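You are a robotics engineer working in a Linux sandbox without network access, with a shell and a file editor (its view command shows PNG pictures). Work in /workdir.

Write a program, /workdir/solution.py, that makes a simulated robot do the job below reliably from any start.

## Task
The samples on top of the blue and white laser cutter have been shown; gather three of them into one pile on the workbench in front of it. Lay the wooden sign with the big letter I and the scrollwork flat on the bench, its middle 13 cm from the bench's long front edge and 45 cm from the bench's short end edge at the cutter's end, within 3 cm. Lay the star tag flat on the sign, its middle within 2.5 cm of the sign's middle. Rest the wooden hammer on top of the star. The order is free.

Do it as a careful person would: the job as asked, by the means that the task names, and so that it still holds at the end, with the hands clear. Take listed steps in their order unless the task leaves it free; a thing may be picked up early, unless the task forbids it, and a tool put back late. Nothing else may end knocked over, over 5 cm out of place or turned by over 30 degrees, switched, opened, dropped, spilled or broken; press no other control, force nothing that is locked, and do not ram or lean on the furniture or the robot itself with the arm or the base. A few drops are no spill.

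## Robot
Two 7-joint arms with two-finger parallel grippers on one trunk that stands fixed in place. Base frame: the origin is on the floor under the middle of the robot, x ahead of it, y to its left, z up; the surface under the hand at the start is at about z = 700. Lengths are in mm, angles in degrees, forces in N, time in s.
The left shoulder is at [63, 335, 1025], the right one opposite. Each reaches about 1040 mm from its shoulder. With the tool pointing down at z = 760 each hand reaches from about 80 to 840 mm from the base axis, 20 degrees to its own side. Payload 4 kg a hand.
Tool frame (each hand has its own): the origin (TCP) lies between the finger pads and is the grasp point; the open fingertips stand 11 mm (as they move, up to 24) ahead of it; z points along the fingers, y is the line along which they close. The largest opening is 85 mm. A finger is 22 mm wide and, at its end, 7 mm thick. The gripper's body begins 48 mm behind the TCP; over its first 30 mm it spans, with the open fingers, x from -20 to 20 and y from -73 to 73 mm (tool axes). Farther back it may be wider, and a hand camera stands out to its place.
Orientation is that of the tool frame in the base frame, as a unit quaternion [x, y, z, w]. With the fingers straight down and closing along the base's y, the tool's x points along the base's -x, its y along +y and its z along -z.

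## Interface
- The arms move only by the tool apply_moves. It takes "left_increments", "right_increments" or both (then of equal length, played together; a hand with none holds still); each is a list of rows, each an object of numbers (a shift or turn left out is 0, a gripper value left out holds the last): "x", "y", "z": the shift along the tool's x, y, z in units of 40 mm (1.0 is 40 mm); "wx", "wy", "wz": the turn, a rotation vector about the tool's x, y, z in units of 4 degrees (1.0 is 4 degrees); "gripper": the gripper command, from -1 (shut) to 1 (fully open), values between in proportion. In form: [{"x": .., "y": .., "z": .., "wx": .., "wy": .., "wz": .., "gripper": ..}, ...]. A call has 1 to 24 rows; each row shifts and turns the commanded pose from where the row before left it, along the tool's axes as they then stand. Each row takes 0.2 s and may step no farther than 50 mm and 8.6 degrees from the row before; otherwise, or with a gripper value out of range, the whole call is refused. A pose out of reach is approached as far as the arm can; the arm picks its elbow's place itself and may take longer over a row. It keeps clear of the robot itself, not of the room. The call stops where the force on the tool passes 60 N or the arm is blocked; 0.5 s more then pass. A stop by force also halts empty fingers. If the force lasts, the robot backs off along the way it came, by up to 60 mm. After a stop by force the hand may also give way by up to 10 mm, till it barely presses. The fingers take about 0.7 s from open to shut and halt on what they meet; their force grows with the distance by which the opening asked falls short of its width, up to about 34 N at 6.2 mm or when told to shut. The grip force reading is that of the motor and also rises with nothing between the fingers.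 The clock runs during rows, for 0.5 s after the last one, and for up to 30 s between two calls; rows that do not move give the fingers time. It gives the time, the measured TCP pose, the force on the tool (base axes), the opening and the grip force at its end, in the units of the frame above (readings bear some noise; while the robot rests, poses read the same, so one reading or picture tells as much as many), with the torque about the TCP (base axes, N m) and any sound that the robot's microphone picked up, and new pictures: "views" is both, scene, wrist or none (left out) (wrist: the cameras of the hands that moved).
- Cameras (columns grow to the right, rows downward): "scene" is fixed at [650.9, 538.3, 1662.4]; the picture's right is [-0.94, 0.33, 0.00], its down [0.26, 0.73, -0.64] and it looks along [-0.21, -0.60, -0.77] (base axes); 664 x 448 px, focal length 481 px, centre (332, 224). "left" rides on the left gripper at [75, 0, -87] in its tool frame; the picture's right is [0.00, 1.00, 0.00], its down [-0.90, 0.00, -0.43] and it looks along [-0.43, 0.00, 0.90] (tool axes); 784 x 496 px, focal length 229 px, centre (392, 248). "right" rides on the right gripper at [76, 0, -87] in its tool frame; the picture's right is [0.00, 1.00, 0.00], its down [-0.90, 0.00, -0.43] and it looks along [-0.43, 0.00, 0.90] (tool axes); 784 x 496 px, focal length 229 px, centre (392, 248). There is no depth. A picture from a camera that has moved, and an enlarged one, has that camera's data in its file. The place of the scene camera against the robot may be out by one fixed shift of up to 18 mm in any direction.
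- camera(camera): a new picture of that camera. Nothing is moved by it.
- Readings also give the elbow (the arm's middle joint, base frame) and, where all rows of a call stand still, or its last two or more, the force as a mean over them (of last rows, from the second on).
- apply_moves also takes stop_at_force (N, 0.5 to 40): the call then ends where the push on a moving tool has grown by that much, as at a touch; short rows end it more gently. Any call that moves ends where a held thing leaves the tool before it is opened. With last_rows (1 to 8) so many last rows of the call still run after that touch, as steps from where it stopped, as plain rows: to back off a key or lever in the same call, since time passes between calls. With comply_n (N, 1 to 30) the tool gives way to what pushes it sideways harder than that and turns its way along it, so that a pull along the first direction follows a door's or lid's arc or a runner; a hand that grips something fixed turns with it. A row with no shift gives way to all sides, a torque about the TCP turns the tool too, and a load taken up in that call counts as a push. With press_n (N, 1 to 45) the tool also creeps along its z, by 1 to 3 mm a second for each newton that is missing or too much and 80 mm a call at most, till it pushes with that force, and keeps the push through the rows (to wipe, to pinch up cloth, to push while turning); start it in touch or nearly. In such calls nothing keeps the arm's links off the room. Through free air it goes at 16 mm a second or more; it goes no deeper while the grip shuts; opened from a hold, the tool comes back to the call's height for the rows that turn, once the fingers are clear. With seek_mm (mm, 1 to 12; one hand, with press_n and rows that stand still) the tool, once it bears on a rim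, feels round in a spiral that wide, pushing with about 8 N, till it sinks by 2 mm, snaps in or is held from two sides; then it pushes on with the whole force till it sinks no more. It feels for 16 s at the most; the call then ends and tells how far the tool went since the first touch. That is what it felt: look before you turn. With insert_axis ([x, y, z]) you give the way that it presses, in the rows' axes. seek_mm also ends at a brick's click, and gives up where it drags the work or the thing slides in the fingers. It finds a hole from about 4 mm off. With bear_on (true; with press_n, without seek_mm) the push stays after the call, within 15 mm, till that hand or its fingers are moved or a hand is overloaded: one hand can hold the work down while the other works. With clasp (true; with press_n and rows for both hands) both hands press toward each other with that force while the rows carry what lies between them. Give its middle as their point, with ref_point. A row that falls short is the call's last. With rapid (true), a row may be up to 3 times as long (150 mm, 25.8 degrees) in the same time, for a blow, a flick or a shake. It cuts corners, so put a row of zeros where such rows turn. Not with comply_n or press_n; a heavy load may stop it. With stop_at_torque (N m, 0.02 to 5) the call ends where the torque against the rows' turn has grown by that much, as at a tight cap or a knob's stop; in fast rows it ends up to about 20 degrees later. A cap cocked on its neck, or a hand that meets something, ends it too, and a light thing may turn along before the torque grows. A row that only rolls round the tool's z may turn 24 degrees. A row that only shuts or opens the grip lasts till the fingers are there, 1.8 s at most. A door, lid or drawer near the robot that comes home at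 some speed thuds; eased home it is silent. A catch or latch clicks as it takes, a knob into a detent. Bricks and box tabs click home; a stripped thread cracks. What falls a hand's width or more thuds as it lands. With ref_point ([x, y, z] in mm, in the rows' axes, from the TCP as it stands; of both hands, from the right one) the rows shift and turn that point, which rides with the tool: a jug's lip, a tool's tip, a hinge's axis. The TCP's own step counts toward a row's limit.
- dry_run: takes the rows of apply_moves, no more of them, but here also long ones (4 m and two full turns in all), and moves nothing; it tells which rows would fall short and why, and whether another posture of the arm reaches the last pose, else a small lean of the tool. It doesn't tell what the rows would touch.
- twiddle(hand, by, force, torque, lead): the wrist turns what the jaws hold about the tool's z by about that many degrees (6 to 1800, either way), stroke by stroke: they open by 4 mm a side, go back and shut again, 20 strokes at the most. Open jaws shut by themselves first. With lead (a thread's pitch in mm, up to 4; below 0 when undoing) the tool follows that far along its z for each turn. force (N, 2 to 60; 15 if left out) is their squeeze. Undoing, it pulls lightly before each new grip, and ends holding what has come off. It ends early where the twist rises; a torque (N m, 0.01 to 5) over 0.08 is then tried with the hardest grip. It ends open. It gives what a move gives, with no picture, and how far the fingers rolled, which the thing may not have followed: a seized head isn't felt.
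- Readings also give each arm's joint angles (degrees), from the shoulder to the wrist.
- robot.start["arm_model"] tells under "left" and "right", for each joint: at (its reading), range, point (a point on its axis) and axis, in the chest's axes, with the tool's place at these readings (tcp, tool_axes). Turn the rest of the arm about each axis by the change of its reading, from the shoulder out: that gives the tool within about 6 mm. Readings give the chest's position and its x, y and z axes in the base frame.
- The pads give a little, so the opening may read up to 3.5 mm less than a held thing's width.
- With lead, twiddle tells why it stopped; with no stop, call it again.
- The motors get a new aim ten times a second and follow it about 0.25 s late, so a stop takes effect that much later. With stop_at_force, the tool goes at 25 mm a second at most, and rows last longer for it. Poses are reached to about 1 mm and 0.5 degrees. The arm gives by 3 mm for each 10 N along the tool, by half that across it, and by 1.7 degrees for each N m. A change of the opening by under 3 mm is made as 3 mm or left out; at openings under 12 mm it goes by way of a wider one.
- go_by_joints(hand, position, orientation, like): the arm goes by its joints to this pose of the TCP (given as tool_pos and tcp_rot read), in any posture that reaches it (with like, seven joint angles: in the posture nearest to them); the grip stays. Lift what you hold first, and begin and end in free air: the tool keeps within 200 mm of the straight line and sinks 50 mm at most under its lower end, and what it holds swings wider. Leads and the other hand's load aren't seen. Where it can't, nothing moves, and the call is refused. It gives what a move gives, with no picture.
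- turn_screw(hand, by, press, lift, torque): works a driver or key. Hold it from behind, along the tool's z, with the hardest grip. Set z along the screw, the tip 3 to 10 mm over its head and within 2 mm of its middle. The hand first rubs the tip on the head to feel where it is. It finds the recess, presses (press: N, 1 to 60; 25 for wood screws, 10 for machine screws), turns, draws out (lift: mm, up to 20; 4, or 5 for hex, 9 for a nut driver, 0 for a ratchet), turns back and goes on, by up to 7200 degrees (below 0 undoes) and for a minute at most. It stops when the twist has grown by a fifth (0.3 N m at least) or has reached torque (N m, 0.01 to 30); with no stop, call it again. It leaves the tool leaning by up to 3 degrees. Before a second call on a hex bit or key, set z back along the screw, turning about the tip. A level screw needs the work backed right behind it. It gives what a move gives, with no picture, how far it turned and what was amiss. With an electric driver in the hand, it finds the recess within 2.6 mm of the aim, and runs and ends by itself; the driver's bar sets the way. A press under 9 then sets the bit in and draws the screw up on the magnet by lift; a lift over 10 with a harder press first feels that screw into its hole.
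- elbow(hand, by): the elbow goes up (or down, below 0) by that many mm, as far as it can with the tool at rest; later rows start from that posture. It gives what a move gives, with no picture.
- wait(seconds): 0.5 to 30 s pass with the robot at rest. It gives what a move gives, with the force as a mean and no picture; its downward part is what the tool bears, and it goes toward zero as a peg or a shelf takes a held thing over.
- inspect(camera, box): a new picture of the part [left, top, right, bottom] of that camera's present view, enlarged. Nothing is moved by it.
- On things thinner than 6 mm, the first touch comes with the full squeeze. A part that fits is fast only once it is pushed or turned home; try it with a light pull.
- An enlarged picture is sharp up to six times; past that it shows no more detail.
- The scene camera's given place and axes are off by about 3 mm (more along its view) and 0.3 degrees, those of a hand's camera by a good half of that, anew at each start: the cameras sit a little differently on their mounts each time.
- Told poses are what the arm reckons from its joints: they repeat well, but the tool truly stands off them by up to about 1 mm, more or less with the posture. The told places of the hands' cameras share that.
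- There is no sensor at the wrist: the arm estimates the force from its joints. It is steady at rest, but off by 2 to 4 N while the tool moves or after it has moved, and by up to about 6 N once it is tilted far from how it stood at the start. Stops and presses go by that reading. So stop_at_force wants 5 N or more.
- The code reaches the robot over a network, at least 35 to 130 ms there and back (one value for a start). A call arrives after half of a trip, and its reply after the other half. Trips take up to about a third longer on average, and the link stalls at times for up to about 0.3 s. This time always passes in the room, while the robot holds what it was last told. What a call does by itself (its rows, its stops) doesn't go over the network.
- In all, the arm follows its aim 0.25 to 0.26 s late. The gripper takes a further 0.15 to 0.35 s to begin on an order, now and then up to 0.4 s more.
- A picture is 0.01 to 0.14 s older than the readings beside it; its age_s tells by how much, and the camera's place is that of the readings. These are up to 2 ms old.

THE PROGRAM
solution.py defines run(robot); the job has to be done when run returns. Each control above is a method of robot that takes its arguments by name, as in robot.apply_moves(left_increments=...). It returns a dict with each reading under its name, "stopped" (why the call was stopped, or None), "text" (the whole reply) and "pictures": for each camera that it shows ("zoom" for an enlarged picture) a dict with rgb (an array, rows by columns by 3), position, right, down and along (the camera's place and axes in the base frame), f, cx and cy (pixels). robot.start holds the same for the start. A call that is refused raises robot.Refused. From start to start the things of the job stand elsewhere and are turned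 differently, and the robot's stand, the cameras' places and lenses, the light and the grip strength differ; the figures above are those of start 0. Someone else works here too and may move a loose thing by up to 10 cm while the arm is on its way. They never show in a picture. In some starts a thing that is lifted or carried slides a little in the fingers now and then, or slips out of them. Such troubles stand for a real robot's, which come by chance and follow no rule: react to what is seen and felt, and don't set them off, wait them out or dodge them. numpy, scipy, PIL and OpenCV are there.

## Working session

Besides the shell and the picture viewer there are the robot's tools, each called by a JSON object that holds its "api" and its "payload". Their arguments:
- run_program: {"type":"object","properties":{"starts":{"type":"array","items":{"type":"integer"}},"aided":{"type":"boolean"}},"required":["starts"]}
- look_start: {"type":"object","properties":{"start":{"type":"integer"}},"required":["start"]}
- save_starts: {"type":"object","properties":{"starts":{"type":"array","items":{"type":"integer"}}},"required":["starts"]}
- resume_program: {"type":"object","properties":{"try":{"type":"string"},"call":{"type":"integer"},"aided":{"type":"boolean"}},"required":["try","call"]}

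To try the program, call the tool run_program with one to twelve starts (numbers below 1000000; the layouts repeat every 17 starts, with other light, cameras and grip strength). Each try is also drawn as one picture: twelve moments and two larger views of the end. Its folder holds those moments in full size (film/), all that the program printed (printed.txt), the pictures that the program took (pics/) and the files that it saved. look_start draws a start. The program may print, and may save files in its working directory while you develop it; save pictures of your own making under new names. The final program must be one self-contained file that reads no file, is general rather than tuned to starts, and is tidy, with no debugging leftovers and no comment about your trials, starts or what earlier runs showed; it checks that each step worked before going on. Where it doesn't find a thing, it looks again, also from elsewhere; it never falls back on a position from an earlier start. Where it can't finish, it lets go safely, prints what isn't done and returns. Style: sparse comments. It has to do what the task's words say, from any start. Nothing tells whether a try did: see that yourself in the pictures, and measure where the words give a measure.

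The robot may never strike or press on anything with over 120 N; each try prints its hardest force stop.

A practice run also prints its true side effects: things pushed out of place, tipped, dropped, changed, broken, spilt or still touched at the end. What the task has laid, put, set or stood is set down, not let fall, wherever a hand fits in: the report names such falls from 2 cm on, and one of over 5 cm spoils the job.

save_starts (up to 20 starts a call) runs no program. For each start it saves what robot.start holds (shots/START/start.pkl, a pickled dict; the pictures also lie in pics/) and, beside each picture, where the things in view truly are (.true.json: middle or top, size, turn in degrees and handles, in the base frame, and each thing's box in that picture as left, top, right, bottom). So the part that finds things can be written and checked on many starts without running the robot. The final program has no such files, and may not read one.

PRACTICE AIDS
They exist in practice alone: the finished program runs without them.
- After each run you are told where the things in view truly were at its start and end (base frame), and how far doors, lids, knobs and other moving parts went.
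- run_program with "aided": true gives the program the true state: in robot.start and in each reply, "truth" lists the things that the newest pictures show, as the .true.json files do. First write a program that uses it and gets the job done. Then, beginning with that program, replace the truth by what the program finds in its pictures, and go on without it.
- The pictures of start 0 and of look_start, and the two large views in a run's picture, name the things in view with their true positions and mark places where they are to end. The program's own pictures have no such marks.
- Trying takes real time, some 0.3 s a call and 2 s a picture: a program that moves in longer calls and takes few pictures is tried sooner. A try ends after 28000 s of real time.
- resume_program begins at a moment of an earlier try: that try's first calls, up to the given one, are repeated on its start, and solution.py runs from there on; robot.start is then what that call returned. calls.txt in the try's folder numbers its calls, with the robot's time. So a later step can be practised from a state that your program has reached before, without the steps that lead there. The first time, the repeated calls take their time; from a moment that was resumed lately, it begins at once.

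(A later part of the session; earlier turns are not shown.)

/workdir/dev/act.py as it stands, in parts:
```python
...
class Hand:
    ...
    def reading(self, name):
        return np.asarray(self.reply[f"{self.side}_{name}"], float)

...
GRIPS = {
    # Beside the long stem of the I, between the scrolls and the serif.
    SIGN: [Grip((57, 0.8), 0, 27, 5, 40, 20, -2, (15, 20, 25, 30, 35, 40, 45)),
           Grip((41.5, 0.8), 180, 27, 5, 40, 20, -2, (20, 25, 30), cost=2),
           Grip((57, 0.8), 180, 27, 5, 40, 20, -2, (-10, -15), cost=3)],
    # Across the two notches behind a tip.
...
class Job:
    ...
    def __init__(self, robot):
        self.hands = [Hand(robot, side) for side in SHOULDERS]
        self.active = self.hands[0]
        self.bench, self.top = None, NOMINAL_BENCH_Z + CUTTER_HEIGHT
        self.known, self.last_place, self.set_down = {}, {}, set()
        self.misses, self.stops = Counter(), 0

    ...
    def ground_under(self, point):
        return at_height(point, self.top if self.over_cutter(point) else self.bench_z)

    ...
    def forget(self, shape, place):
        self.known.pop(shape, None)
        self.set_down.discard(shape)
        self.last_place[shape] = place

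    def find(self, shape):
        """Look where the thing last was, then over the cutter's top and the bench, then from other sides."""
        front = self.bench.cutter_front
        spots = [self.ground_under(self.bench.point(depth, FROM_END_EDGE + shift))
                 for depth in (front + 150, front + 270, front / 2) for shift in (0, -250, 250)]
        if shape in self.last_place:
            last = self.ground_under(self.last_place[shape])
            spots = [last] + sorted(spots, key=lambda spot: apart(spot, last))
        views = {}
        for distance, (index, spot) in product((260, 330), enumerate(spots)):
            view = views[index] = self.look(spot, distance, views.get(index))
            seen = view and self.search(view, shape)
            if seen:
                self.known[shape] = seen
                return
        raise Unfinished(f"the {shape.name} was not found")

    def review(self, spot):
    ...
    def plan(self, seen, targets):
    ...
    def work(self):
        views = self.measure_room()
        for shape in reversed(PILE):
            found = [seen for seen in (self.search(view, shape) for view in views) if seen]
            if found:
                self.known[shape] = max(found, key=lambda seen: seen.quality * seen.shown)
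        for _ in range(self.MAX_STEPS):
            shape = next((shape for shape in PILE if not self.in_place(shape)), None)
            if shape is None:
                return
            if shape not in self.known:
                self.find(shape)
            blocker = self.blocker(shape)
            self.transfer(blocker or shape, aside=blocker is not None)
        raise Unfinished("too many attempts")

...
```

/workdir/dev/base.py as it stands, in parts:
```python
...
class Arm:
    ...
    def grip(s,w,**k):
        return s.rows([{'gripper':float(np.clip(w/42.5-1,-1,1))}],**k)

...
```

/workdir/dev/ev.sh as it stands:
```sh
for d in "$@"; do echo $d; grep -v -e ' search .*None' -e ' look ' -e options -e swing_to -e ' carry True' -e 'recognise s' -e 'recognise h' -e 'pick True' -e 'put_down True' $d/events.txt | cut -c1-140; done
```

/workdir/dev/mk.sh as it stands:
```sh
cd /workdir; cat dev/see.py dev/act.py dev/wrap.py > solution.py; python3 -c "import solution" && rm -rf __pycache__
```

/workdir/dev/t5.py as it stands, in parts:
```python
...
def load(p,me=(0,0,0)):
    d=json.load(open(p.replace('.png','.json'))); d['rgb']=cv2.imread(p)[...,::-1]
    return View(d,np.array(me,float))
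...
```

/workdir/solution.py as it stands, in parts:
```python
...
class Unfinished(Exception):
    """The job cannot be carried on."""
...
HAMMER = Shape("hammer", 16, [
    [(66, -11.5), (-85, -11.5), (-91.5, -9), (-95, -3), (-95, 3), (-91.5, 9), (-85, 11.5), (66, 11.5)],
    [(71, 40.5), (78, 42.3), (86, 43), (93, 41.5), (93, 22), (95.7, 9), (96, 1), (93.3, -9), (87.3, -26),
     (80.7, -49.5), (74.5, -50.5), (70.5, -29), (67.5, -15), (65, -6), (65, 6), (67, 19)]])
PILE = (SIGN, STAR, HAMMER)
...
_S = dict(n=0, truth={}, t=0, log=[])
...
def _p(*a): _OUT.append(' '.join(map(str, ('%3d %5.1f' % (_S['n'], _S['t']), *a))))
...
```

```bash
cd /workdir && sh dev/ev.sh runs/020_start56 | tail -n +7 | cut -c1-130; for s in 48 37 35 51 46 49 45; do echo == $s; grep -e ' plan ' -e STOP -e 'False' -e 'dry:' runs/020_start$s/events.txt | cut -c1-110 | sed 's/; the commanded.*//' ; done
```

```text
  8  20.8 search sign: sign [719.4  47.5 954.8] yaw 0.2 f1 q 0.79/1.00 T [719.0, 49.0, 951.0] -90.0 0
  9  20.8 plan sign left turn 0 lean 25 roll 0 pickyaw 0 placeyaw 36 target [363.1  95.3 705. ] by -155
 35  70.6 plan star right turn 288 lean 30 roll 0 pickyaw -6 placeyaw 108 target [362.1  89.3 708. ] by -186
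 61 114.3 plan hammer left turn 0 lean 10 roll 12 pickyaw -104 placeyaw -144 target [374.6  91.7 724. ] by 207
 84 151.8 recognise None star
 84 151.8 recognise None sign
 90 167.0 recognise None star
 90 167.0 recognise None sign
 93 171.5 recognise None star
 93 171.5 recognise None sign
 96 173.7 search sign: sign [363.4  18.3 704.6] yaw 66.5 f1 q 0.44/0.99 T [366.0, 18.0, 701.0] -23.0 0
 97 173.7 plan hammer right turn 180 lean 10 roll 0 pickyaw 34 placeyaw 36 target [362.6 325.3 718. ] by 0
120 205.0 plan sign right turn 0 lean 15 roll 0 pickyaw 66 placeyaw 60 target [363.1  95.3 705. ] by 0
130 218.9 pick False p [384.2  66.4 731.2] w 20.3 g 0.1 F [-1.5  1.8  4.5] off [0.8 1.3 6.3]
136 227.0 search sign: sign [364.2  17.4 704.6] yaw 66.4 f1 q 0.49/1.00 T [366.0, 18.0, 701.0] -23.0 0
137 227.0 plan sign right turn 0 lean 15 roll 0 pickyaw 66 placeyaw 60 target [363.1  95.3 705. ] by 0
147 241.3 pick False p [385.5  66.  731.5] w 19.5 g 0.1 F [-1.2  1.8  6.6] off [1.9 0.8 6.4]
153 249.0 search sign: sign [364.5  17.2 704.5] yaw 66.4 f1 q 0.51/1.00 T [366.0, 18.0, 701.0] -23.0 0
154 249.0 plan sign right turn 0 lean 15 roll 0 pickyaw 66 placeyaw 60 target [363.1  95.3 705. ] by 0
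164 263.5 pick False p [385.   66.  731.4] w 20.8 g 0.7 F [-2.6  0.6  6.9] off [1.5 0.9 6.5]
170 271.0 search sign: sign [364.2  17.4 704.6] yaw 66.4 f1 q 0.51/1.00 T [366.0, 18.0, 701.0] -23.0 0
173 278.1 plan sign left turn 0 lean 15 roll 0 pickyaw 66 placeyaw 24 target [363.1  95.3 705. ] by 0
183 295.2 pick False p [387.7  63.5 731.6] w 20.3 g 0.9 F [-0.6 -0.9  6.7] off [ 1.  -0.8  6.5]
189 303.1 search sign: sign [366.6  16.6 704.4] yaw 66.7 f1 q 0.51/1.00 T [366.0, 18.0, 701.0] -23.0 0
190 303.1 plan sign left turn 0 lean 15 roll 0 pickyaw 67 placeyaw 24 target [363.1  95.3 705. ] by 0
200 317.7 pick False p [387.4  63.4 731.9] w 16.3 g 1.0 F [ 1.8 -0.9  6.2] off [ 1.2 -0.9  6.7]
206 325.4 search sign: sign [366.7  16.5 704.6] yaw 66.7 f1 q 0.51/1.00 T [366.0, 18.0, 701.0] -23.0 0
207 325.4 plan sign left turn 0 lean 15 roll 0 pickyaw 67 placeyaw 24 target [363.1  95.3 705. ] by 0
217 339.6 pick False p [387.6  63.2 731.8] w 16.3 g 1.7 F [1.  0.  6.2] off [ 1.2 -0.8  6.8]
223 347.5 search sign: sign [366.9  16.7 704.5] yaw 66.7 f1 q 0.50/1.00 T [366.0, 18.0, 701.0] -23.0 0
224 347.5 plan sign left turn 180 lean -10 roll 0 pickyaw -113 placeyaw -24 target [363.1  95.3 705. ] by 0
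235 367.1 pick False p [386.9  65.  730.8] w 20.3 g 0.2 F [-0.2 -0.9  5.8] off [ 0.3 -1.   6.1]
241 374.9 search sign: sign [366.3  17.3 704.4] yaw 66.7 f1 q 0.50/1.00 T [366.0, 18.0, 701.0] -23.0 0
242 374.9 plan sign left turn 180 lean 20 roll 0 pickyaw -113 placeyaw -120 target [363.1  95.3 705. ] by 0
252 388.9 pick False p [386.8  63.1 731.9] w 20.0 g 1.6 F [ 0.3 -1.3  5.4] off [1.9 0.2 6.3]
258 396.2 search sign: sign [366.4  17.4 704.6] yaw 66.7 f1 q 0.51/1.00 T [366.0, 18.0, 701.0] -23.0 0
259 396.2 plan sign left turn 0 lean 15 roll 0 pickyaw 67 placeyaw 24 target [363.1  95.3 705. ] by 0
285 435.0 search star: star [352.5  90.  704.9] yaw 24.0 f1 q 0.77/1.00 T [353.0, 97.0, 704.0] 12.0 0
286 435.0 plan star left turn 216 lean 30 roll 0 pickyaw -120 placeyaw -120 target [363.   90.8 708. ] by 0
315 486.6   dry: right hand would fall short: row 3, 4 (row 3: joint 4 at its end (1 is at the shoulder); short by 103.0 mm and 4.
316 486.6   dry: right hand would fall short: row 3, 4 (row 3: joint 4 at its end (1 is at the shoulder); short by 103.0 mm and 4.
317 486.6   dry: right hand would fall short: row 3, 4 (row 3: joint 4 at its end (1 is at the shoulder); short by 100.0 mm and 4.
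318 486.6   dry: right hand would fall short: row 3, 4 (row 3: joint 4 at its end (1 is at the shoulder); short by 103.0 mm and 4.
319 486.6   dry: right hand would fall short: row 3, 4 (row 3: joint 4 at its end (1 is at the shoulder); short by 100.0 mm and 4.
320 486.6   dry: right hand would fall short: row 3, 4 (row 3: joint 4 at its end (1 is at the shoulder); short by 106.0 mm and 4.
321 486.6   dry: right hand would fall short: row 3, 4 (row 3: joint 4 at its end (1 is at the shoulder); short by 106.0 mm and 4.
322 486.6   dry: right hand would fall short: row 3, 4 (row 3: joint 4 at its end (1 is at the shoulder); short by 103.0 mm and 4.
323 486.6   dry: right hand would fall short: row 3, 4 (row 3: joint 4 at its end (1 is at the shoulder); short by 100.0 mm and 4.
324 486.6   dry: right hand would fall short: row 3, 4 (row 3: joint 4 at its end (1 is at the shoulder); short by 106.0 mm and 4.
325 486.6   dry: right hand would fall short: row 3, 4 (row 3: joint 4 at its end (1 is at the shoulder); short by 103.0 mm and 4.
326 486.6   dry: right hand would fall short: row 3, 4 (row 3: joint 4 at its end (1 is at the shoulder); short by 105.0 mm and 4.
327 486.6   dry: right hand would fall short: row 3, 4 (row 3: joint 4 at its end (1 is at the shoulder); short by 103.0 mm and 4.
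328 486.6   dry: right hand would fall short: row 3, 4 (row 3: joint 4 at its end (1 is at the shoulder); short by 105.0 mm and 4.
329 486.6   dry: right hand would fall short: row 5, 6 (row 5: joint 4 at its end (1 is at the shoulder); short by 157.0 mm and 38
330 486.6   dry: right hand would fall short: row 3, 4 (row 3: joint 4 at its end (1 is at the shoulder); short by 93.0 mm and 4.0
331 486.6   dry: right hand would fall short: row 3, 4 (row 3: joint 4 at its end (1 is at the shoulder); short by 95.0 mm and 4.0
332 486.6   dry: right hand would fall short: row 3, 4 (row 3: joint 4 at its end (1 is at the shoulder); short by 100.0 mm and 4.
333 486.6   dry: right hand would fall short: row 3 (row 3: joint 4 at its end (1 is at the shoulder); short by 53.0 mm and 8.0 de
334 486.6 plan hammer left turn 0 lean 10 roll 0 pickyaw -144 placeyaw -156 target [377.8  97.8 724. ] by 0
== 48
  9  21.7 plan sign left turn 0 lean 40 roll 0 pickyaw 0 placeyaw 48 target [410.9  46.3 704. ] by -155
 22  48.1   STOP stopped in row 6 (left hand): the held thing left the tool
 22  48.1 carry False p [ 679.8  -32.5 1025.5] w 18.0 g 0.0 F [-3.2  1.8  2.2]
 31  62.2 plan sign right turn 0 lean 20 roll 0 pickyaw 18 placeyaw 0 target [410.9  46.3 704. ] by -155
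 55  98.9 plan star right turn 288 lean 30 roll 0 pickyaw -5 placeyaw 96 target [406.   41.1 707. ] by -186
 81 143.1 plan hammer left turn 180 lean 20 roll 0 pickyaw 20 placeyaw -120 target [400.7  22.8 723. ] by 207
== 37
  9  20.8 plan sign left turn 0 lean 15 roll 0 pickyaw 0 placeyaw 12 target [313.7 150.2 702. ] by -155
 33  63.1 plan star left turn 288 lean 30 roll 0 pickyaw -77 placeyaw -120 target [312.  144.1 705. ] by -186
 58 100.9 plan hammer left turn 180 lean 30 roll 0 pickyaw -76 placeyaw -120 target [305.8 132.3 721. ] by 207
 65 110.9 plan hammer left turn 180 lean 30 roll 0 pickyaw -76 placeyaw -120 target [305.8 132.3 721. ] by 207
== 35
  9  21.9 plan sign left turn 0 lean 35 roll 0 pickyaw 0 placeyaw 36 target [411.9  94.3 708. ] by -155
 35  71.9 plan star right turn 288 lean 30 roll 0 pickyaw -6 placeyaw 96 target [411.9  93.5 711. ] by -186
 61 116.9 plan hammer left turn 0 lean 20 roll 0 pickyaw -15 placeyaw -84 target [410.5 106.4 727. ] by 207
 68 125.7 plan hammer left turn 0 lean 20 roll 0 pickyaw -18 placeyaw -84 target [410.5 106.4 727. ] by 207
 81 149.3   STOP stopped in row 24 (left hand): the held thing left the tool
 81 149.3 carry False p [412.6 266.5 751.4] w 0.0 g 31.0 F [-0.5  3.1 -0.2]
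 88 156.2 plan hammer left turn 0 lean 0 roll 0 pickyaw -88 placeyaw -84 target [410.5 106.4 727. ] by 0
== 51
  9  20.9 plan sign left turn 0 lean 25 roll 0 pickyaw -0 placeyaw 36 target [359.   95.3 705. ] by -155
 22  46.2   STOP stopped in row 4 (left hand): the held thing left the tool
 22  46.2 carry False p [ 673.3   28.6 1026. ] w 19.6 g 0.0 F [ 3.8 -1.7 -0.6]
 29  52.3 plan sign left turn 0 lean 25 roll 0 pickyaw 5 placeyaw 36 target [359.   95.3 705. ] by -155
 41  72.1   STOP stopped in row 6 (left hand): the held thing left the tool
 41  72.1 carry False p [ 735.    43.9 1030.2] w 20.5 g 0.0 F [1.9 0.2 0.3]
 48  78.4 plan sign left turn 0 lean 25 roll 0 pickyaw 6 placeyaw 36 target [359.   95.3 705. ] by -155
 72 116.2 plan star left turn 216 lean 35 roll 0 pickyaw -77 placeyaw -108 target [356.7  90.8 708. ] by -186
 97 155.8 plan hammer left turn 0 lean 20 roll 0 pickyaw 29 placeyaw -144 target [368.6  99.6 724. ] by 207
== 46
  9  21.0 plan sign left turn 0 lean 15 roll 0 pickyaw -0 placeyaw 0 target [313.3  93.9 705. ] by -155
 22  47.2   STOP stopped in row 11 (left hand): the held thing left the tool
 22  47.2 carry False p [ 463.9  -29.7 1024.8] w 19.1 g 0.0 F [1.2 1.7 2.5]
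 29  54.6 plan sign left turn 0 lean 20 roll 0 pickyaw 51 placeyaw 60 target [313.3  93.9 705. ] by 0
 52  86.6 plan star left turn 288 lean 30 roll 0 pickyaw -77 placeyaw -120 target [316.8  90.5 708. ] by -186
 67 116.4   STOP stopped in row 4 (left hand): the held thing left the tool
 67 116.4 carry False p [324.9 103.7 731.5] w 73.6 g 0.1 F [0.8 1.  0.6]
 74 122.5 plan star left turn 216 lean 30 roll 0 pickyaw -120 placeyaw -120 target [316.8  90.5 708. ] by 0
 87 138.8 carry False p [324.5 105.2 732.1] w 81.7 g 0.3 F [3.9 0.3 2.4]
 96 151.7 plan star right turn 72 lean 30 roll 0 pickyaw 96 placeyaw 96 target [316.8  90.5 708. ] by 0
122 190.4 plan hammer left turn 0 lean 20 roll 0 pickyaw -13 placeyaw -143 target [329.   96.7 724. ] by 207
129 200.1 plan hammer left turn 0 lean 10 roll 0 pickyaw -22 placeyaw -143 target [329.   96.7 724. ] by 207
== 49
  9  20.8 plan sign left turn 0 lean 25 roll 0 pickyaw -0 placeyaw 36 target [408.1 140.  710. ] by -155
 21  44.8   STOP stopped in row 3 (left hand): the held thing left the tool
 21  44.8 carry False p [766.3 134.  996.9] w 17.2 g 0.1 F [ 0.6  1.  -1.2]
 28  51.6 plan sign left turn 0 lean 20 roll 0 pickyaw 4 placeyaw 24 target [408.1 140.  710. ] by -155
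 54  97.0 plan star right turn 288 lean 30 roll 0 pickyaw -5 placeyaw 96 target [408.5 136.9 713. ] by -186
 80 141.5 plan hammer left turn 180 lean 30 roll 0 pickyaw -19 placeyaw -119 target [401.4 121.8 729. ] by 207
== 45
  9  20.6 plan sign left turn 0 lean 15 roll 0 pickyaw 0 placeyaw 12 target [312.9 146.8 703. ] by -155
 33  63.4 plan star left turn 216 lean 30 roll 0 pickyaw -78 placeyaw -120 target [310.5 142.5 706. ] by -186
 58 100.7 plan hammer left turn 180 lean 30 roll 0 pickyaw 49 placeyaw -120 target [307.1 134.3 722. ] by 207
 68 119.9 plan hammer right turn 180 lean 30 roll 0 pickyaw 49 placeyaw 96 target [312.8 162.2 722. ] by 207
```

```bash
cd /workdir && python3 - <<'E'
import json
for e in json.load(open('runs/020_start56/log.json'))[:14]: print(e['n'],e['cams'],{k:(v[0],v[1],v[2],v[3]) for k,v in e['truth'].items()})
E
sed -n '/^6[0-9] /p;/^7[0-9] /p;/^8[0-4] /p' runs/020_start56/trace.txt | cut -c1-170; ls runs/020_start56/pics | grep png | head -20 | tr '\n' ' '; grep -A8 'plan hammer left turn 0 lean 10 roll 12' runs/020_start56/events.txt | cut -c1-160
```

```text
0 ['scene', 'right', 'left'] {'sign': ([719.0, 49.0, 951.0], -90.0, 0, 0), 'star': ([651.0, -224.0, 951.0], -90.0, 0, 0), 'hammer': ([740.0, 255.0, 959.0], -103.0, 0, 0)}
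5 ['left'] {'sign': ([719.0, 49.0, 951.0], -90.0, 0, 5), 'star': ([651.0, -224.0, 951.0], -90.0, 0, 5), 'hammer': ([740.0, 255.0, 959.0], -103.0, 0, 5)}
8 ['left'] {'sign': ([719.0, 49.0, 951.0], -90.0, 0, 8), 'star': ([651.0, -224.0, 951.0], -90.0, 0, 8), 'hammer': ([740.0, 255.0, 959.0], -103.0, 0, 8)}
12 ['left'] {'sign': ([719.0, 49.0, 951.0], -90.0, 0, 12), 'star': ([651.0, -224.0, 951.0], -90.0, 0, 12), 'hammer': ([740.0, 255.0, 959.0], -103.0, 0, 12)}
32 ['left'] {'sign': ([362.0, 90.0, 701.0], -51.0, 0, 32), 'star': ([651.0, -224.0, 951.0], -90.0, 0, 32), 'hammer': ([740.0, 255.0, 959.0], -103.0, 0, 32)}
38 ['right'] {'sign': ([362.0, 90.0, 701.0], -51.0, 0, 38), 'star': ([651.0, -224.0, 951.0], -90.0, 0, 38), 'hammer': ([740.0, 255.0, 959.0], -103.0, 0, 38)}
58 ['right'] {'sign': ([362.0, 90.0, 701.0], -51.0, 0, 58), 'star': ([363.0, 90.0, 704.0], 23.0, 0, 58), 'hammer': ([740.0, 255.0, 959.0], -103.0, 0, 58)}
64 ['left'] {'sign': ([362.0, 90.0, 701.0], -51.0, 0, 64), 'star': ([363.0, 90.0, 704.0], 23.0, 0, 64), 'hammer': ([740.0, 255.0, 959.0], -103.0, 0, 64)}
84 ['left'] {'sign': ([366.0, 18.0, 701.0], -23.0, 0, 84), 'star': ([375.0, 18.0, 705.0], 49.0, 0, 84), 'hammer': ([369.0, 100.0, 713.0], -146.0, 3, 84)}
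90 ['right'] {'sign': ([366.0, 18.0, 701.0], -23.0, 0, 90), 'star': ([375.0, 18.0, 705.0], 49.0, 0, 90), 'hammer': ([369.0, 100.0, 713.0], -146.0, 3, 90)}
93 ['right'] {'sign': ([366.0, 18.0, 701.0], -23.0, 0, 93), 'star': ([375.0, 18.0, 705.0], 49.0, 0, 93), 'hammer': ([369.0, 100.0, 713.0], -146.0, 3, 93)}
96 ['right'] {'sign': ([366.0, 18.0, 701.0], -23.0, 0, 96), 'star': ([375.0, 18.0, 705.0], 49.0, 0, 96), 'hammer': ([369.0, 100.0, 713.0], -146.0, 3, 96)}
100 ['right'] {'sign': ([366.0, 18.0, 701.0], -23.0, 0, 100), 'star': ([375.0, 18.0, 705.0], 49.0, 0, 100), 'hammer': ([369.0, 100.0, 713.0], -146.0, 3, 100)}
119 ['right'] {'sign': ([366.0, 18.0, 701.0], -23.0, 0, 119), 'star': ([375.0, 18.0, 704.0], 49.0, 0, 119), 'hammer': ([361.0, 333.0, 709.0], -143.0, 0, 119)}
60 114.3 r p[514.9, -544.1, 1080.1] q[-24  27   2  65  -1  88  26] w85.1 g0.0 F[-2.4, 3.0, 1.8] 
62 118.4 l p[756.7, 315.0, 1054.2] q[ -7  58 -20  14   5 100 102] w84.8 g0.0 F[0.2, 2.1, -1.5] 
63 120.2 l p[756.6, 314.2, 1023.9] q[ -9  54 -20  29   4  88 102] w84.8 g0.0 F[0.6, 0.9, -0.4] 
64 121.1 l p[756.9, 315.3, 1024.5] q[ -9  55 -20  26   4  91 102] w84.8 g0.2 F[1.1, 1.4, -1.1] 
65 122.6 l p[756.9, 315.5, 1024.4] q[ -9  55 -20  26   4  91 102] w49.9 g0.2 F[1.1, 1.3, -1.1] 
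66 123.4 l p[757.4, 316.0, 1017.4] q[ -9  54 -20  29   4  88 102] w49.9 g0.1 F[-0.1, 0.7, -1.4] 
67 125.0 l p[757.2, 315.4, 992.1] q[-10  54 -21  35   4  83 102] w49.9 g0.0 F[-0.6, 1.9, -0.7] 
68 125.8 l p[757.2, 315.3, 992.1] q[-10  54 -21  35   4  83 102] w49.9 g0.1 F[-0.6, 1.9, -0.6] 
69 128.4 l p[757.3, 316.0, 978.2] q[-10  55 -20  36   4  81 102] w49.9 g0.1 F[-0.3, 0.0, 0.0] stopped in row 11 (left hand): the force on the tool changed by as much as w
70 129.2 l p[757.1, 315.6, 983.2] q[-10  54 -21  36   4  82 102] w49.9 g0.0 F[1.1, 0.6, -2.5] 
71 131.1 l p[757.1, 315.7, 983.5] q[-10  54 -21  36   4  82 102] w24.3 g34.8 F[1.2, 0.6, -2.3] 
72 131.9 l p[758.2, 318.6, 983.7] q[-10  55 -21  35   4  83 102] w24.3 g34.8 F[1.0, -1.0, -2.2] 
73 133.4 l p[757.2, 317.9, 1030.2] q[ -9  55 -20  24   4  92 102] w24.3 g35.1 F[-0.2, -0.6, -2.6] 
74 138.8 l p[427.3, 286.2, 749.6] q[-14  44 -22 113  16  34 127] w24.3 g35.4 F[-0.4, 1.3, -2.2] 
75 140.6 l p[426.8, 129.8, 749.3] q[  8  46 -22 106  14  35 109] w24.3 g34.8 F[0.0, 0.0, -2.6] 
76 141.3 l p[426.7, 128.2, 750.0] q[  7  47 -23 106  13  36 109] w24.3 g34.8 F[-0.8, -0.6, -2.5] 
77 143.8 l p[426.8, 128.6, 736.8] q[  7  48 -22 106  14  34 109] w24.0 g34.6 F[-0.7, -0.6, 0.9] stopped in row 9 (left hand): the force on the tool changed by as much as 
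78 144.5 l p[426.9, 128.7, 737.7] q[  8  48 -22 106  14  34 109] w24.0 g34.6 F[-0.9, -1.0, -1.1] 
79 145.9 l p[426.9, 128.8, 737.8] q[  7  48 -22 107  14  33 109] w49.9 g0.2 F[-1.0, -0.9, -0.5] 
80 147.1 l p[427.7, 129.1, 768.3] q[  6  44 -24 106  13  37 109] w49.9 g0.1 F[-1.6, -1.2, -2.0] 
81 148.4 l p[427.2, 128.6, 767.4] q[  6  45 -24 106  13  38 109] w84.8 g0.0 F[-0.5, 0.0, -1.9] 
83 150.9 l p[400.8, 187.6, 829.5] q[ -1  29 -20 119   0  33  88] w84.8 g0.1 F[-0.2, -1.8, -1.9] 
84 151.8 l p[399.4, 186.9, 829.8] q[ -1  30 -20 119   0  33  89] w84.8 g0.1 F[0.1, -0.9, -1.3] 
000_left.png 000_right.png 000_scene.png 007_left.png 011_left.png 016_left.png 042_left.png 050_right.png 074_right.png 082_left.png 105_left.png 113_right.png 116_right.png 119_right.png 124_right.png 145_right.png 150_right.png 164_right.png 168_right.png 183_right.png  61 114.3 plan hammer left turn 0 lean 10 roll 12 pickyaw -104 placeyaw -144 target [374.6  91.7 724. ] by 207
 64 121.1 recognise hammer [746.7 252.2 967.4] yaw -104.0 f1 q 0.73/0.91 T [740.0, 255.0, 959.0] -103.0 0 d [ 0.8  0.7 -0.1]
 71 131.1 pick True p [757.1 315.7 983.5] w 24.3 g 34.8 F [ 1.2  0.6 -2.3] off [-0.2  0.   3.7]
 75 140.6 carry True p [426.8 129.8 749.3] w 24.3 g 34.8 F [ 0.   0.  -2.6]
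 78 144.5 put_down True p [426.9 128.7 737.7] w 24.0 g 34.6 F [-0.9 -1.  -1.1] off [ 0.1 -0.3 -0.1]
 81 148.4   options [('left', 1.5, (-105, 10)), ('right', 0.8, (0, 10))]
 84 151.8 look [375.  92. 702.] left yaw -105 lean 10
 84 151.8 recognise hammer [372.7  93.8 723.3] yaw -146.0 f1 q 0.62/0.95 T [369.0, 100.0, 713.0] -146.0 3 d [-1.9  2.2 -0.7]
 84 151.8 recognise None star
```

View /workdir/runs/020_start56/film.png

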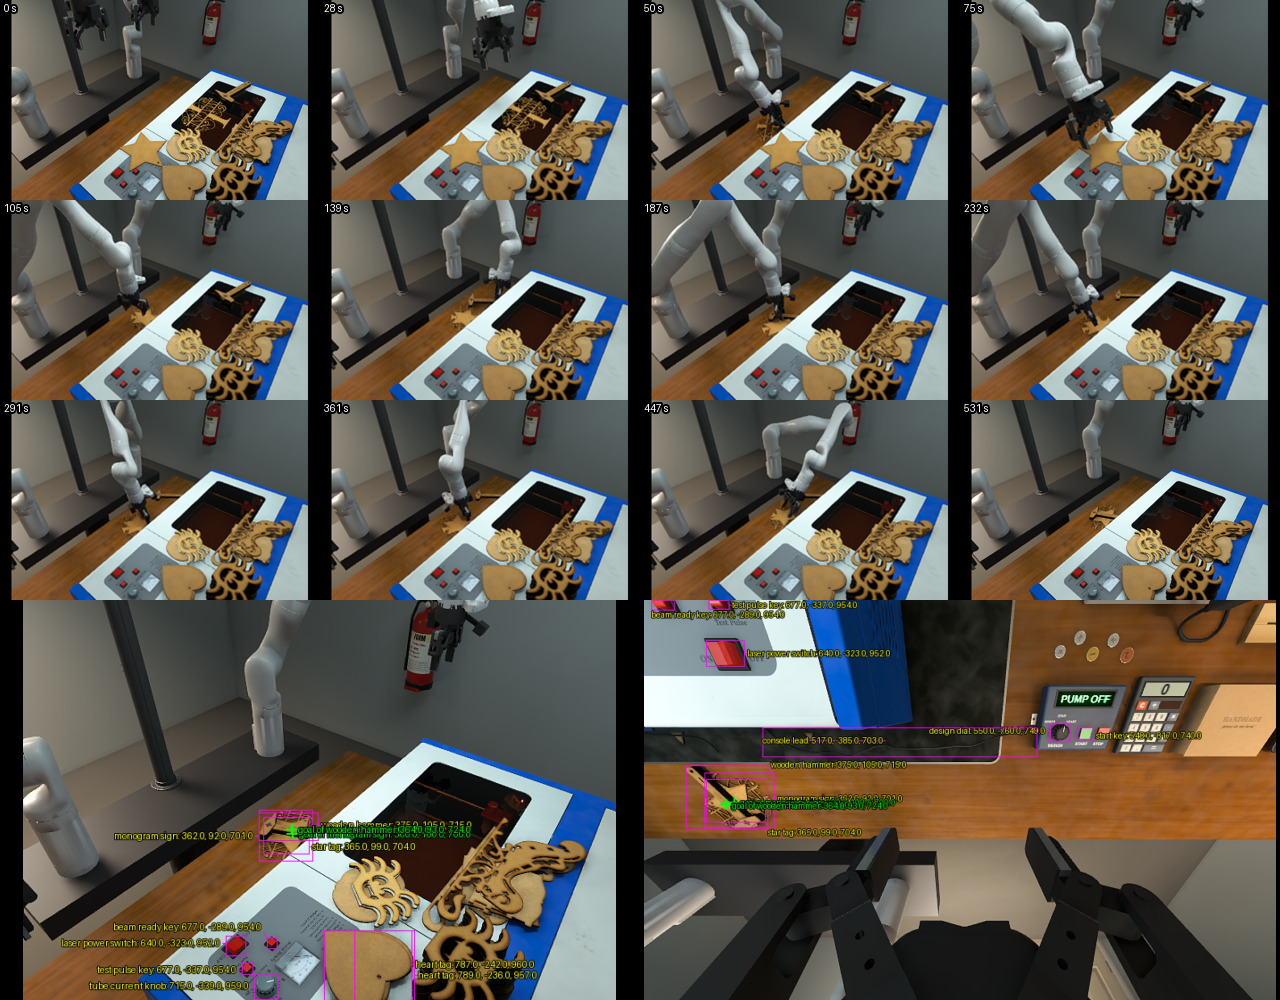

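```bash
cd /workdir && python3 - <<'E'
s=open('dev/act.py').read()
def rep(a,b):
    global s
    assert s.count(a)==1,a
    s=s.replace(a,b)
rep("""        self.known, self.last_place, self.set_down = {}, {}, set()""","""        self.known, self.lost_at, self.set_down = {}, {}, set()""")
rep("self.last_place[shape] = place","self.lost_at[shape] = place")
rep("""        if shape in self.last_place:
            last = self.ground_under(self.last_place[shape])
""","""        if shape in self.lost_at:
            last = self.ground_under(self.lost_at.pop(shape))
""")
rep("""                self.known[shape] = seen
                return
        raise Unfinished(f"the {shape.name} was not found")
""","""                self.known[shape] = seen
                return
""")
rep("""            if shape not in self.known:
                self.find(shape)
""","""            for part in reversed(PILE):
                if part in self.lost_at or (part is shape and part not in self.known):
                    self.find(part)
            if shape not in self.known:
                raise Unfinished(f"the {shape.name} was not found")
""")
open('dev/act.py','w').write(s)
E
cat > dev/exp6.py <<'E'

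# sag of the carried thing
_carry6 = Job.carry
def _c6(j, plan, seen, away):
    r = _carry6(j, plan, seen, away)
    if r:
        plan.hand.robot.camera(camera=plan.hand.side)
        t = _S['truth'][seen.shape.name]
        _p('SAG', seen.shape.name, plan.grip.point, 'lean', plan.lean, 'roll', plan.roll, 'tilt', t[2], 'z', t[0][2], 'fresh', t[3] == _S['n'], 'g', plan.hand.reading('grasp_force'))
    return r
Job.carry = _c6
E
sh dev/mk.sh; cat dev/exp6.py >> solution.py; cat >> solution.py <<'E'
_run6 = run
def run(robot):
    x = round(float(robot.start['left_tool_pos'][0]) * 10) % 2
    G = GRIPS[HAMMER]
    if x: GRIPS[HAMMER] = [replace(G[2], cost=-5)] + G[:2] + G[3:]
    else: GRIPS[HAMMER] = [replace(g, cost=-5) for g in G[3:]] + G[:3]
    _run6(robot)
E
```

```text
(no output)
```

{"api": "run_program", "payload": {"starts": [56,39,22,5,41,44], "aided": true}}

```text
start 56: the program ran to its end; ended at 399 s after 262 calls; force stops 0; side effects: none; picture: runs/021_start56/film.png
truly, at the start (base frame, mm): monogram sign middle [719.0, 49.0, 951.0], turned -90.0 degrees; bench front top [360.0, -620.0, 700.0], turned -90.0 degrees; star tag middle [651.0, -224.0, 951.0], turned -90.0 degrees; wooden hammer middle [740.0, 255.0, 959.0], turned -103.0 degrees; laser power switch middle [640.0, -323.0, 952.0], turned to 11.0 degrees (shut -11.0, open 11.0); beam ready key middle [677.0, -289.0, 954.0], slid to -0.0 (shut 0.0, open 3.0); laser lid middle [722.0, 103.0, 945.0], turned to -0.0 degrees (shut 0.0, open 100.0)
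truly, at the end (base frame, mm): monogram sign middle [360.0, 89.0, 701.0], turned -49.0 degrees; bench front top [360.0, -620.0, 700.0], turned -90.0 degrees; star tag middle [369.0, 86.0, 704.0], turned -86.0 degrees; wooden hammer middle [359.0, 105.0, 715.0], turned -109.0 degrees; laser power switch middle [640.0, -323.0, 952.0], turned to 11.0 degrees (shut -11.0, open 11.0); test pulse key middle [677.0, -337.0, 954.0], slid to -0.0 (shut 0.0, open 3.0); tube current knob middle [715.0, -339.0, 959.0], turned to 81.0 degrees (shut 0.0, open 270.0); beam ready key middle [677.0, -289.0, 954.0], slid to -0.0 (shut 0.0, open 3.0); design dial middle [550.0, -760.0, 749.0], turned to 50.0 degrees (shut 0.0, open 100.0); white string middle [539.0, 397.0, 701.0]; console lead middle [517.0, -385.0, 703.0]; heart tag middle [787.0, -242.0, 960.0], turned -90.0 degrees; start key middle [548.0, -817.0, 740.0], slid to -0.0 (shut 0.0, open 3.0); heart tag middle [789.0, -236.0, 957.0], turned -87.0 degrees
truly, parts that move: laser power switch turns from -11 (shut) to 11 (open) degrees: 11 at the start, 11 to 11 on the way, 11 at the end; beam ready key slides from 0 (shut) to 3 (open) mm: -0 at the start, -0 to -0 on the way, -0 at the end; laser lid turns from 0 (shut) to 100 (open) degrees: -0 at the start, -0 to -0 on the way, -0 at the end; test pulse key slides from 0 (shut) to 3 (open) mm: -0 at the start, -0 to -0 on the way, -0 at the end; tube current knob turns from 0 (shut) to 270 (open) degrees: 81 at the start, 81 to 81 on the way, 81 at the end; design dial turns from 0 (shut) to 100 (open) degrees: 50 at the start, 50 to 50 on the way, 50 at the end; start key slides from 0 (shut) to 3 (open) mm: -0 at the start, -0 to -0 on the way, -0 at the end
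The pile is complete.

start 39: the program ran to its end; ended at 141 s after 86 calls; force stops 0; side effects: none; picture: runs/021_start39/film.png
truly, at the start (base frame, mm): monogram sign middle [719.0, 49.0, 951.0], turned -90.0 degrees; bench front top [360.0, -620.0, 700.0], turned -90.0 degrees; star tag middle [651.0, -224.0, 951.0], turned -90.0 degrees; wooden hammer middle [740.0, 255.0, 959.0], turned -103.0 degrees; laser lid middle [722.0, 103.0, 945.0], turned to -0.0 degrees (shut 0.0, open 100.0); laser power switch middle [640.0, -323.0, 952.0], turned to 11.0 degrees (shut -11.0, open 11.0); spare lead middle [536.0, 150.0, 703.0]; beam ready key middle [677.0, -289.0, 954.0], slid to -0.0 (shut 0.0, open 3.0); board scrap middle [533.0, 134.0, 701.0], turned -90.0 degrees; pumpkin tag middle [740.0, -125.0, 951.0], turned -90.0 degrees
truly, at the end (base frame, mm): monogram sign middle [363.0, 93.0, 701.0], turned -52.0 degrees; bench front top [360.0, -620.0, 700.0], turned -90.0 degrees; star tag middle [368.0, 87.0, 704.0], turned -120.0 degrees; wooden hammer middle [372.0, 108.0, 715.0], turned -144.0 degrees; laser power switch middle [640.0, -323.0, 952.0], turned to 11.0 degrees (shut -11.0, open 11.0); test pulse key middle [677.0, -337.0, 954.0], slid to -0.0 (shut 0.0, open 3.0); tube current knob middle [715.0, -339.0, 959.0], turned to 81.0 degrees (shut 0.0, open 270.0); beam ready key middle [677.0, -289.0, 954.0], slid to -0.0 (shut 0.0, open 3.0); design dial middle [550.0, -760.0, 749.0], turned to 50.0 degrees (shut 0.0, open 100.0); white string middle [539.0, 397.0, 701.0]; console lead middle [517.0, -385.0, 703.0]; heart tag middle [787.0, -242.0, 960.0], turned -90.0 degrees; start key middle [548.0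, -817.0, 740.0], slid to -0.0 (shut 0.0, open 3.0); heart tag middle [789.0, -236.0, 957.0], turned -87.0 degrees
truly, parts that move: laser lid turns from 0 (shut) to 100 (open) degrees: -0 at the start, -0 to -0 on the way, -0 at the end; laser power switch turns from -11 (shut) to 11 (open) degrees: 11 at the start, 11 to 11 on the way, 11 at the end; beam ready key slides from 0 (shut) to 3 (open) mm: -0 at the start, -0 to -0 on the way, -0 at the end; test pulse key slides from 0 (shut) to 3 (open) mm: -0 at the start, -0 to -0 on the way, -0 at the end; tube current knob turns from 0 (shut) to 270 (open) degrees: 81 at the start, 81 to 81 on the way, 81 at the end; design dial turns from 0 (shut) to 100 (open) degrees: 50 at the start, 50 to 50 on the way, 50 at the end; start key slides from 0 (shut) to 3 (open) mm: -0 at the start, -0 to -0 on the way, -0 at the end
The pile is complete.

start 22: the program ran to its end; ended at 147 s after 86 calls; force stops 0; side effects: none; picture: runs/021_start22/film.png
truly, at the start (base frame, mm): monogram sign middle [719.0, 49.0, 951.0], turned -90.0 degrees; bench front top [360.0, -620.0, 700.0], turned -90.0 degrees; star tag middle [651.0, -224.0, 951.0], turned -90.0 degrees; wooden hammer middle [740.0, 255.0, 959.0], turned -103.0 degrees; laser power switch middle [640.0, -323.0, 952.0], turned to 11.0 degrees (shut -11.0, open 11.0); beam ready key middle [677.0, -289.0, 954.0], slid to -0.0 (shut 0.0, open 3.0); pumpkin tag middle [740.0, -125.0, 951.0], turned -90.0 degrees; test pulse key middle [677.0, -337.0, 954.0], slid to -0.0 (shut 0.0, open 3.0); spider cutout middle [748.0, -109.0, 957.0], turned -36.0 degrees; spider cutout middle [747.0, -113.0, 954.0], turned -38.0 degrees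; tube current knob middle [715.0, -339.0, 959.0], turned to 81.0 degrees (shut 0.0, open 270.0); heart tag middle [787.0, -242.0, 960.0], turned -90.0 degrees; heart tag middle [789.0, -236.0, 957.0], turned -87.0 degrees; heart tag middle [789.0, -236.0, 954.0], turned -87.0 degrees; heart tag middle [790.0, -236.0, 951.0], turned -87.0 degrees; laser lid middle [722.0, 103.0, 945.0], turned to -0.0 degrees (shut 0.0, open 100.0)
truly, at the end (base frame, mm): monogram sign middle [364.0, 91.0, 701.0], turned -53.0 degrees; bench front top [360.0, -620.0, 700.0], turned -90.0 degrees; star tag middle [367.0, 88.0, 704.0], turned -121.0 degrees; wooden hammer middle [349.0, 85.0, 715.0], turned 1.0 degrees; laser power switch middle [640.0, -323.0, 952.0], turned to 11.0 degrees (shut -11.0, open 11.0); test pulse key middle [677.0, -337.0, 954.0], slid to -0.0 (shut 0.0, open 3.0); tube current knob middle [715.0, -339.0, 959.0], turned to 81.0 degrees (shut 0.0, open 270.0); beam ready key middle [677.0, -289.0, 954.0], slid to -0.0 (shut 0.0, open 3.0); design dial middle [550.0, -760.0, 749.0], turned to 50.0 degrees (shut 0.0, open 100.0); console lead middle [517.0, -385.0, 703.0]; heart tag middle [787.0, -242.0, 960.0], turned -90.0 degrees; start key middle [548.0, -817.0, 740.0], slid to -0.0 (shut 0.0, open 3.0); heart tag middle [789.0, -236.0, 957.0], turned -87.0 degrees
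truly, parts that move: laser power switch turns from -11 (shut) to 11 (open) degrees: 11 at the start, 11 to 11 on the way, 11 at the end; beam ready key slides from 0 (shut) to 3 (open) mm: -0 at the start, -0 to -0 on the way, -0 at the end; test pulse key slides from 0 (shut) to 3 (open) mm: -0 at the start, -0 to -0 on the way, -0 at the end; tube current knob turns from 0 (shut) to 270 (open) degrees: 81 at the start, 81 to 81 on the way, 81 at the end; laser lid turns from 0 (shut) to 100 (open) degrees: -0 at the start, -0 to -0 on the way, -0 at the end; design dial turns from 0 (shut) to 100 (open) degrees: 50 at the start, 50 to 50 on the way, 50 at the end; start key slides from 0 (shut) to 3 (open) mm: -0 at the start, -0 to -0 on the way, -0 at the end
The pile is complete.

start 5: the program ran to its end; ended at 150 s after 86 calls; force stops 0; side effects: none; picture: runs/021_start5/film.png
truly, at the start (base frame, mm): monogram sign middle [719.0, 49.0, 951.0], turned -90.0 degrees; bench front top [360.0, -620.0, 700.0], turned -90.0 degrees; star tag middle [651.0, -224.0, 951.0], turned -90.0 degrees; wooden hammer middle [740.0, 255.0, 959.0], turned -103.0 degrees; laser lid middle [722.0, 103.0, 945.0], turned to -0.0 degrees (shut 0.0, open 100.0); laser power switch middle [640.0, -323.0, 952.0], turned to 11.0 degrees (shut -11.0, open 11.0); beam ready key middle [677.0, -289.0, 954.0], slid to -0.0 (shut 0.0, open 3.0)
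truly, at the end (base frame, mm): monogram sign middle [363.0, 93.0, 701.0], turned -52.0 degrees; bench front top [360.0, -620.0, 700.0], turned -90.0 degrees; star tag middle [365.0, 87.0, 704.0], turned -120.0 degrees; wooden hammer middle [346.0, 87.0, 715.0], turned 1.0 degrees; laser power switch middle [640.0, -323.0, 952.0], turned to 11.0 degrees (shut -11.0, open 11.0); test pulse key middle [677.0, -337.0, 954.0], slid to -0.0 (shut 0.0, open 3.0); tube current knob middle [715.0, -339.0, 959.0], turned to 81.0 degrees (shut 0.0, open 270.0); beam ready key middle [677.0, -289.0, 954.0], slid to -0.0 (shut 0.0, open 3.0); design dial middle [550.0, -760.0, 749.0], turned to 50.0 degrees (shut 0.0, open 100.0); console lead middle [517.0, -385.0, 703.0]; heart tag middle [787.0, -242.0, 960.0], turned -90.0 degrees; start key middle [548.0, -817.0, 740.0], slid to -0.0 (shut 0.0, open 3.0); heart tag middle [789.0, -236.0, 957.0], turned -87.0 degrees; heart tag middle [789.0, -236.0, 954.0], turned -87.0 degrees; heart tag middle [790.0, -236.0, 951.0], turned -87.0 degrees
truly, parts that move: laser lid turns from 0 (shut) to 100 (open) degrees: -0 at the start, -0 to -0 on the way, -0 at the end; laser power switch turns from -11 (shut) to 11 (open) degrees: 11 at the start, 11 to 11 on the way, 11 at the end; beam ready key slides from 0 (shut) to 3 (open) mm: -0 at the start, -0 to -0 on the way, -0 at the end; test pulse key slides from 0 (shut) to 3 (open) mm: -0 at the start, -0 to -0 on the way, -0 at the end; tube current knob turns from 0 (shut) to 270 (open) degrees: 81 at the start, 81 to 81 on the way, 81 at the end; design dial turns from 0 (shut) to 100 (open) degrees: 50 at the start, 50 to 50 on the way, 50 at the end; start key slides from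 0 (shut) to 3 (open) mm: -0 at the start, -0 to -0 on the way, -0 at the end
The pile is complete.

start 41: the program ran to its end; ended at 178 s after 106 calls; force stops 0; side effects: none; picture: runs/021_start41/film.png
truly, at the start (base frame, mm): monogram sign middle [719.0, 49.0, 951.0], turned -90.0 degrees; bench front top [360.0, -620.0, 700.0], turned -90.0 degrees; star tag middle [651.0, -224.0, 951.0], turned -90.0 degrees; wooden hammer middle [676.0, 260.0, 959.0], turned 91.0 degrees; laser power switch middle [640.0, -323.0, 952.0], turned to 11.0 degrees (shut -11.0, open 11.0); beam ready key middle [677.0, -289.0, 954.0], slid to -0.0 (shut 0.0, open 3.0); pumpkin tag middle [740.0, -125.0, 951.0], turned -90.0 degrees; spider cutout middle [748.0, -109.0, 957.0], turned -36.0 degrees; spider cutout middle [747.0, -113.0, 954.0], turned -38.0 degrees; test pulse key middle [677.0, -337.0, 954.0], slid to -0.0 (shut 0.0, open 3.0)
truly, at the end (base frame, mm): monogram sign middle [362.0, 96.0, 701.0], turned -52.0 degrees; bench front top [360.0, -620.0, 700.0], turned -90.0 degrees; star tag middle [368.0, 91.0, 704.0], turned -120.0 degrees; wooden hammer middle [366.0, 82.0, 715.0], turned 73.0 degrees; laser power switch middle [640.0, -323.0, 952.0], turned to 11.0 degrees (shut -11.0, open 11.0); test pulse key middle [677.0, -337.0, 954.0], slid to -0.0 (shut 0.0, open 3.0); tube current knob middle [715.0, -339.0, 959.0], turned to 81.0 degrees (shut 0.0, open 270.0); beam ready key middle [677.0, -289.0, 954.0], slid to -0.0 (shut 0.0, open 3.0); design dial middle [550.0, -760.0, 749.0], turned to 50.0 degrees (shut 0.0, open 100.0); console lead middle [517.0, -385.0, 703.0]; heart tag middle [787.0, -242.0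, 960.0], turned -90.0 degrees; start key middle [548.0, -817.0, 740.0], slid to -0.0 (shut 0.0, open 3.0); heart tag middle [789.0, -236.0, 957.0], turned -87.0 degrees
truly, parts that move: laser power switch turns from -11 (shut) to 11 (open) degrees: 11 at the start, 11 to 11 on the way, 11 at the end; beam ready key slides from 0 (shut) to 3 (open) mm: -0 at the start, -0 to -0 on the way, -0 at the end; test pulse key slides from 0 (shut) to 3 (open) mm: -0 at the start, -0 to -0 on the way, -0 at the end; tube current knob turns from 0 (shut) to 270 (open) degrees: 81 at the start, 81 to 81 on the way, 81 at the end; design dial turns from 0 (shut) to 100 (open) degrees: 50 at the start, 50 to 50 on the way, 50 at the end; start key slides from 0 (shut) to 3 (open) mm: -0 at the start, -0 to -0 on the way, -0 at the end; laser lid turns from 0 (shut) to 100 (open) degrees: -0 at the start, -0 to -0 on the way, -0 at the end
The pile is complete.

start 44: the program ran to its end; ended at 153 s after 88 calls; force stops 0; side effects: none; picture: runs/021_start44/film.png
truly, at the start (base frame, mm): monogram sign middle [719.0, 99.0, 951.0], turned -90.0 degrees; bench front top [360.0, -570.0, 700.0], turned -90.0 degrees; star tag middle [651.0, -173.0, 951.0], turned -90.0 degrees; wooden hammer middle [789.0, 339.0, 959.0], turned 20.0 degrees; laser lid middle [722.0, 153.0, 945.0], turned to -0.0 degrees (shut 0.0, open 100.0); laser power switch middle [640.0, -273.0, 952.0], turned to 11.0 degrees (shut -11.0, open 11.0); beam ready key middle [677.0, -239.0, 954.0], slid to -0.0 (shut 0.0, open 3.0); pumpkin tag middle [740.0, -75.0, 951.0], turned -90.0 degrees; spider cutout middle [748.0, -59.0, 957.0], turned -35.0 degrees; spider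 cutout middle [747.0, -62.0, 954.0], turned -38.0 degrees; test pulse key middle [677.0, -287.0, 954.0], slid to -0.0 (shut 0.0, open 3.0); spare lead middle [536.0, 200.0, 703.0]; board scrap middle [533.0, 184.0, 701.0], turned -90.0 degrees
truly, at the end (base frame, mm): monogram sign middle [364.0, 151.0, 701.0], turned -30.0 degrees; bench front top [360.0, -570.0, 700.0], turned -90.0 degrees; star tag middle [369.0, 144.0, 704.0], turned -132.0 degrees; wooden hammer middle [370.0, 167.0, 715.0], turned -131.0 degrees; laser power switch middle [640.0, -273.0, 952.0], turned to 11.0 degrees (shut -11.0, open 11.0); test pulse key middle [677.0, -287.0, 954.0], slid to -0.0 (shut 0.0, open 3.0); tube current knob middle [715.0, -289.0, 959.0], turned to 81.0 degrees (shut 0.0, open 270.0); beam ready key middle [677.0, -239.0, 954.0], slid to -0.0 (shut 0.0, open 3.0); design dial middle [550.0, -710.0, 749.0], turned to 50.0 degrees (shut 0.0, open 100.0); white string middle [539.0, 447.0, 701.0]; start key middle [548.0, -767.0, 740.0], slid to -0.0 (shut 0.0, open 3.0); stop key middle [548.0, -805.0, 740.0], slid to -0.0 (shut 0.0, open 3.0); console lead middle [517.0, -335.0, 703.0]; coin middle [700.0, -695.0, 701.0], turned -90.0 degrees
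truly, parts that move: laser lid turns from 0 (shut) to 100 (open) degrees: -0 at the start, -0 to -0 on the way, -0 at the end; laser power switch turns from -11 (shut) to 11 (open) degrees: 11 at the start, 11 to 11 on the way, 11 at the end; beam ready key slides from 0 (shut) to 3 (open) mm: -0 at the start, -0 to -0 on the way, -0 at the end; test pulse key slides from 0 (shut) to 3 (open) mm: -0 at the start, -0 to -0 on the way, -0 at the end; tube current knob turns from 0 (shut) to 270 (open) degrees: 81 at the start, 81 to 81 on the way, 81 at the end; design dial turns from 0 (shut) to 100 (open) degrees: 50 at the start, 50 to 50 on the way, 50 at the end; start key slides from 0 (shut) to 3 (open) mm: -0 at the start, -0 to -0 on the way, -0 at the end; stop key slides from 0 (shut) to 3 (open) mm: -0 at the start, -0 to -0 on the way, -0 at the end
The pile is complete.
```

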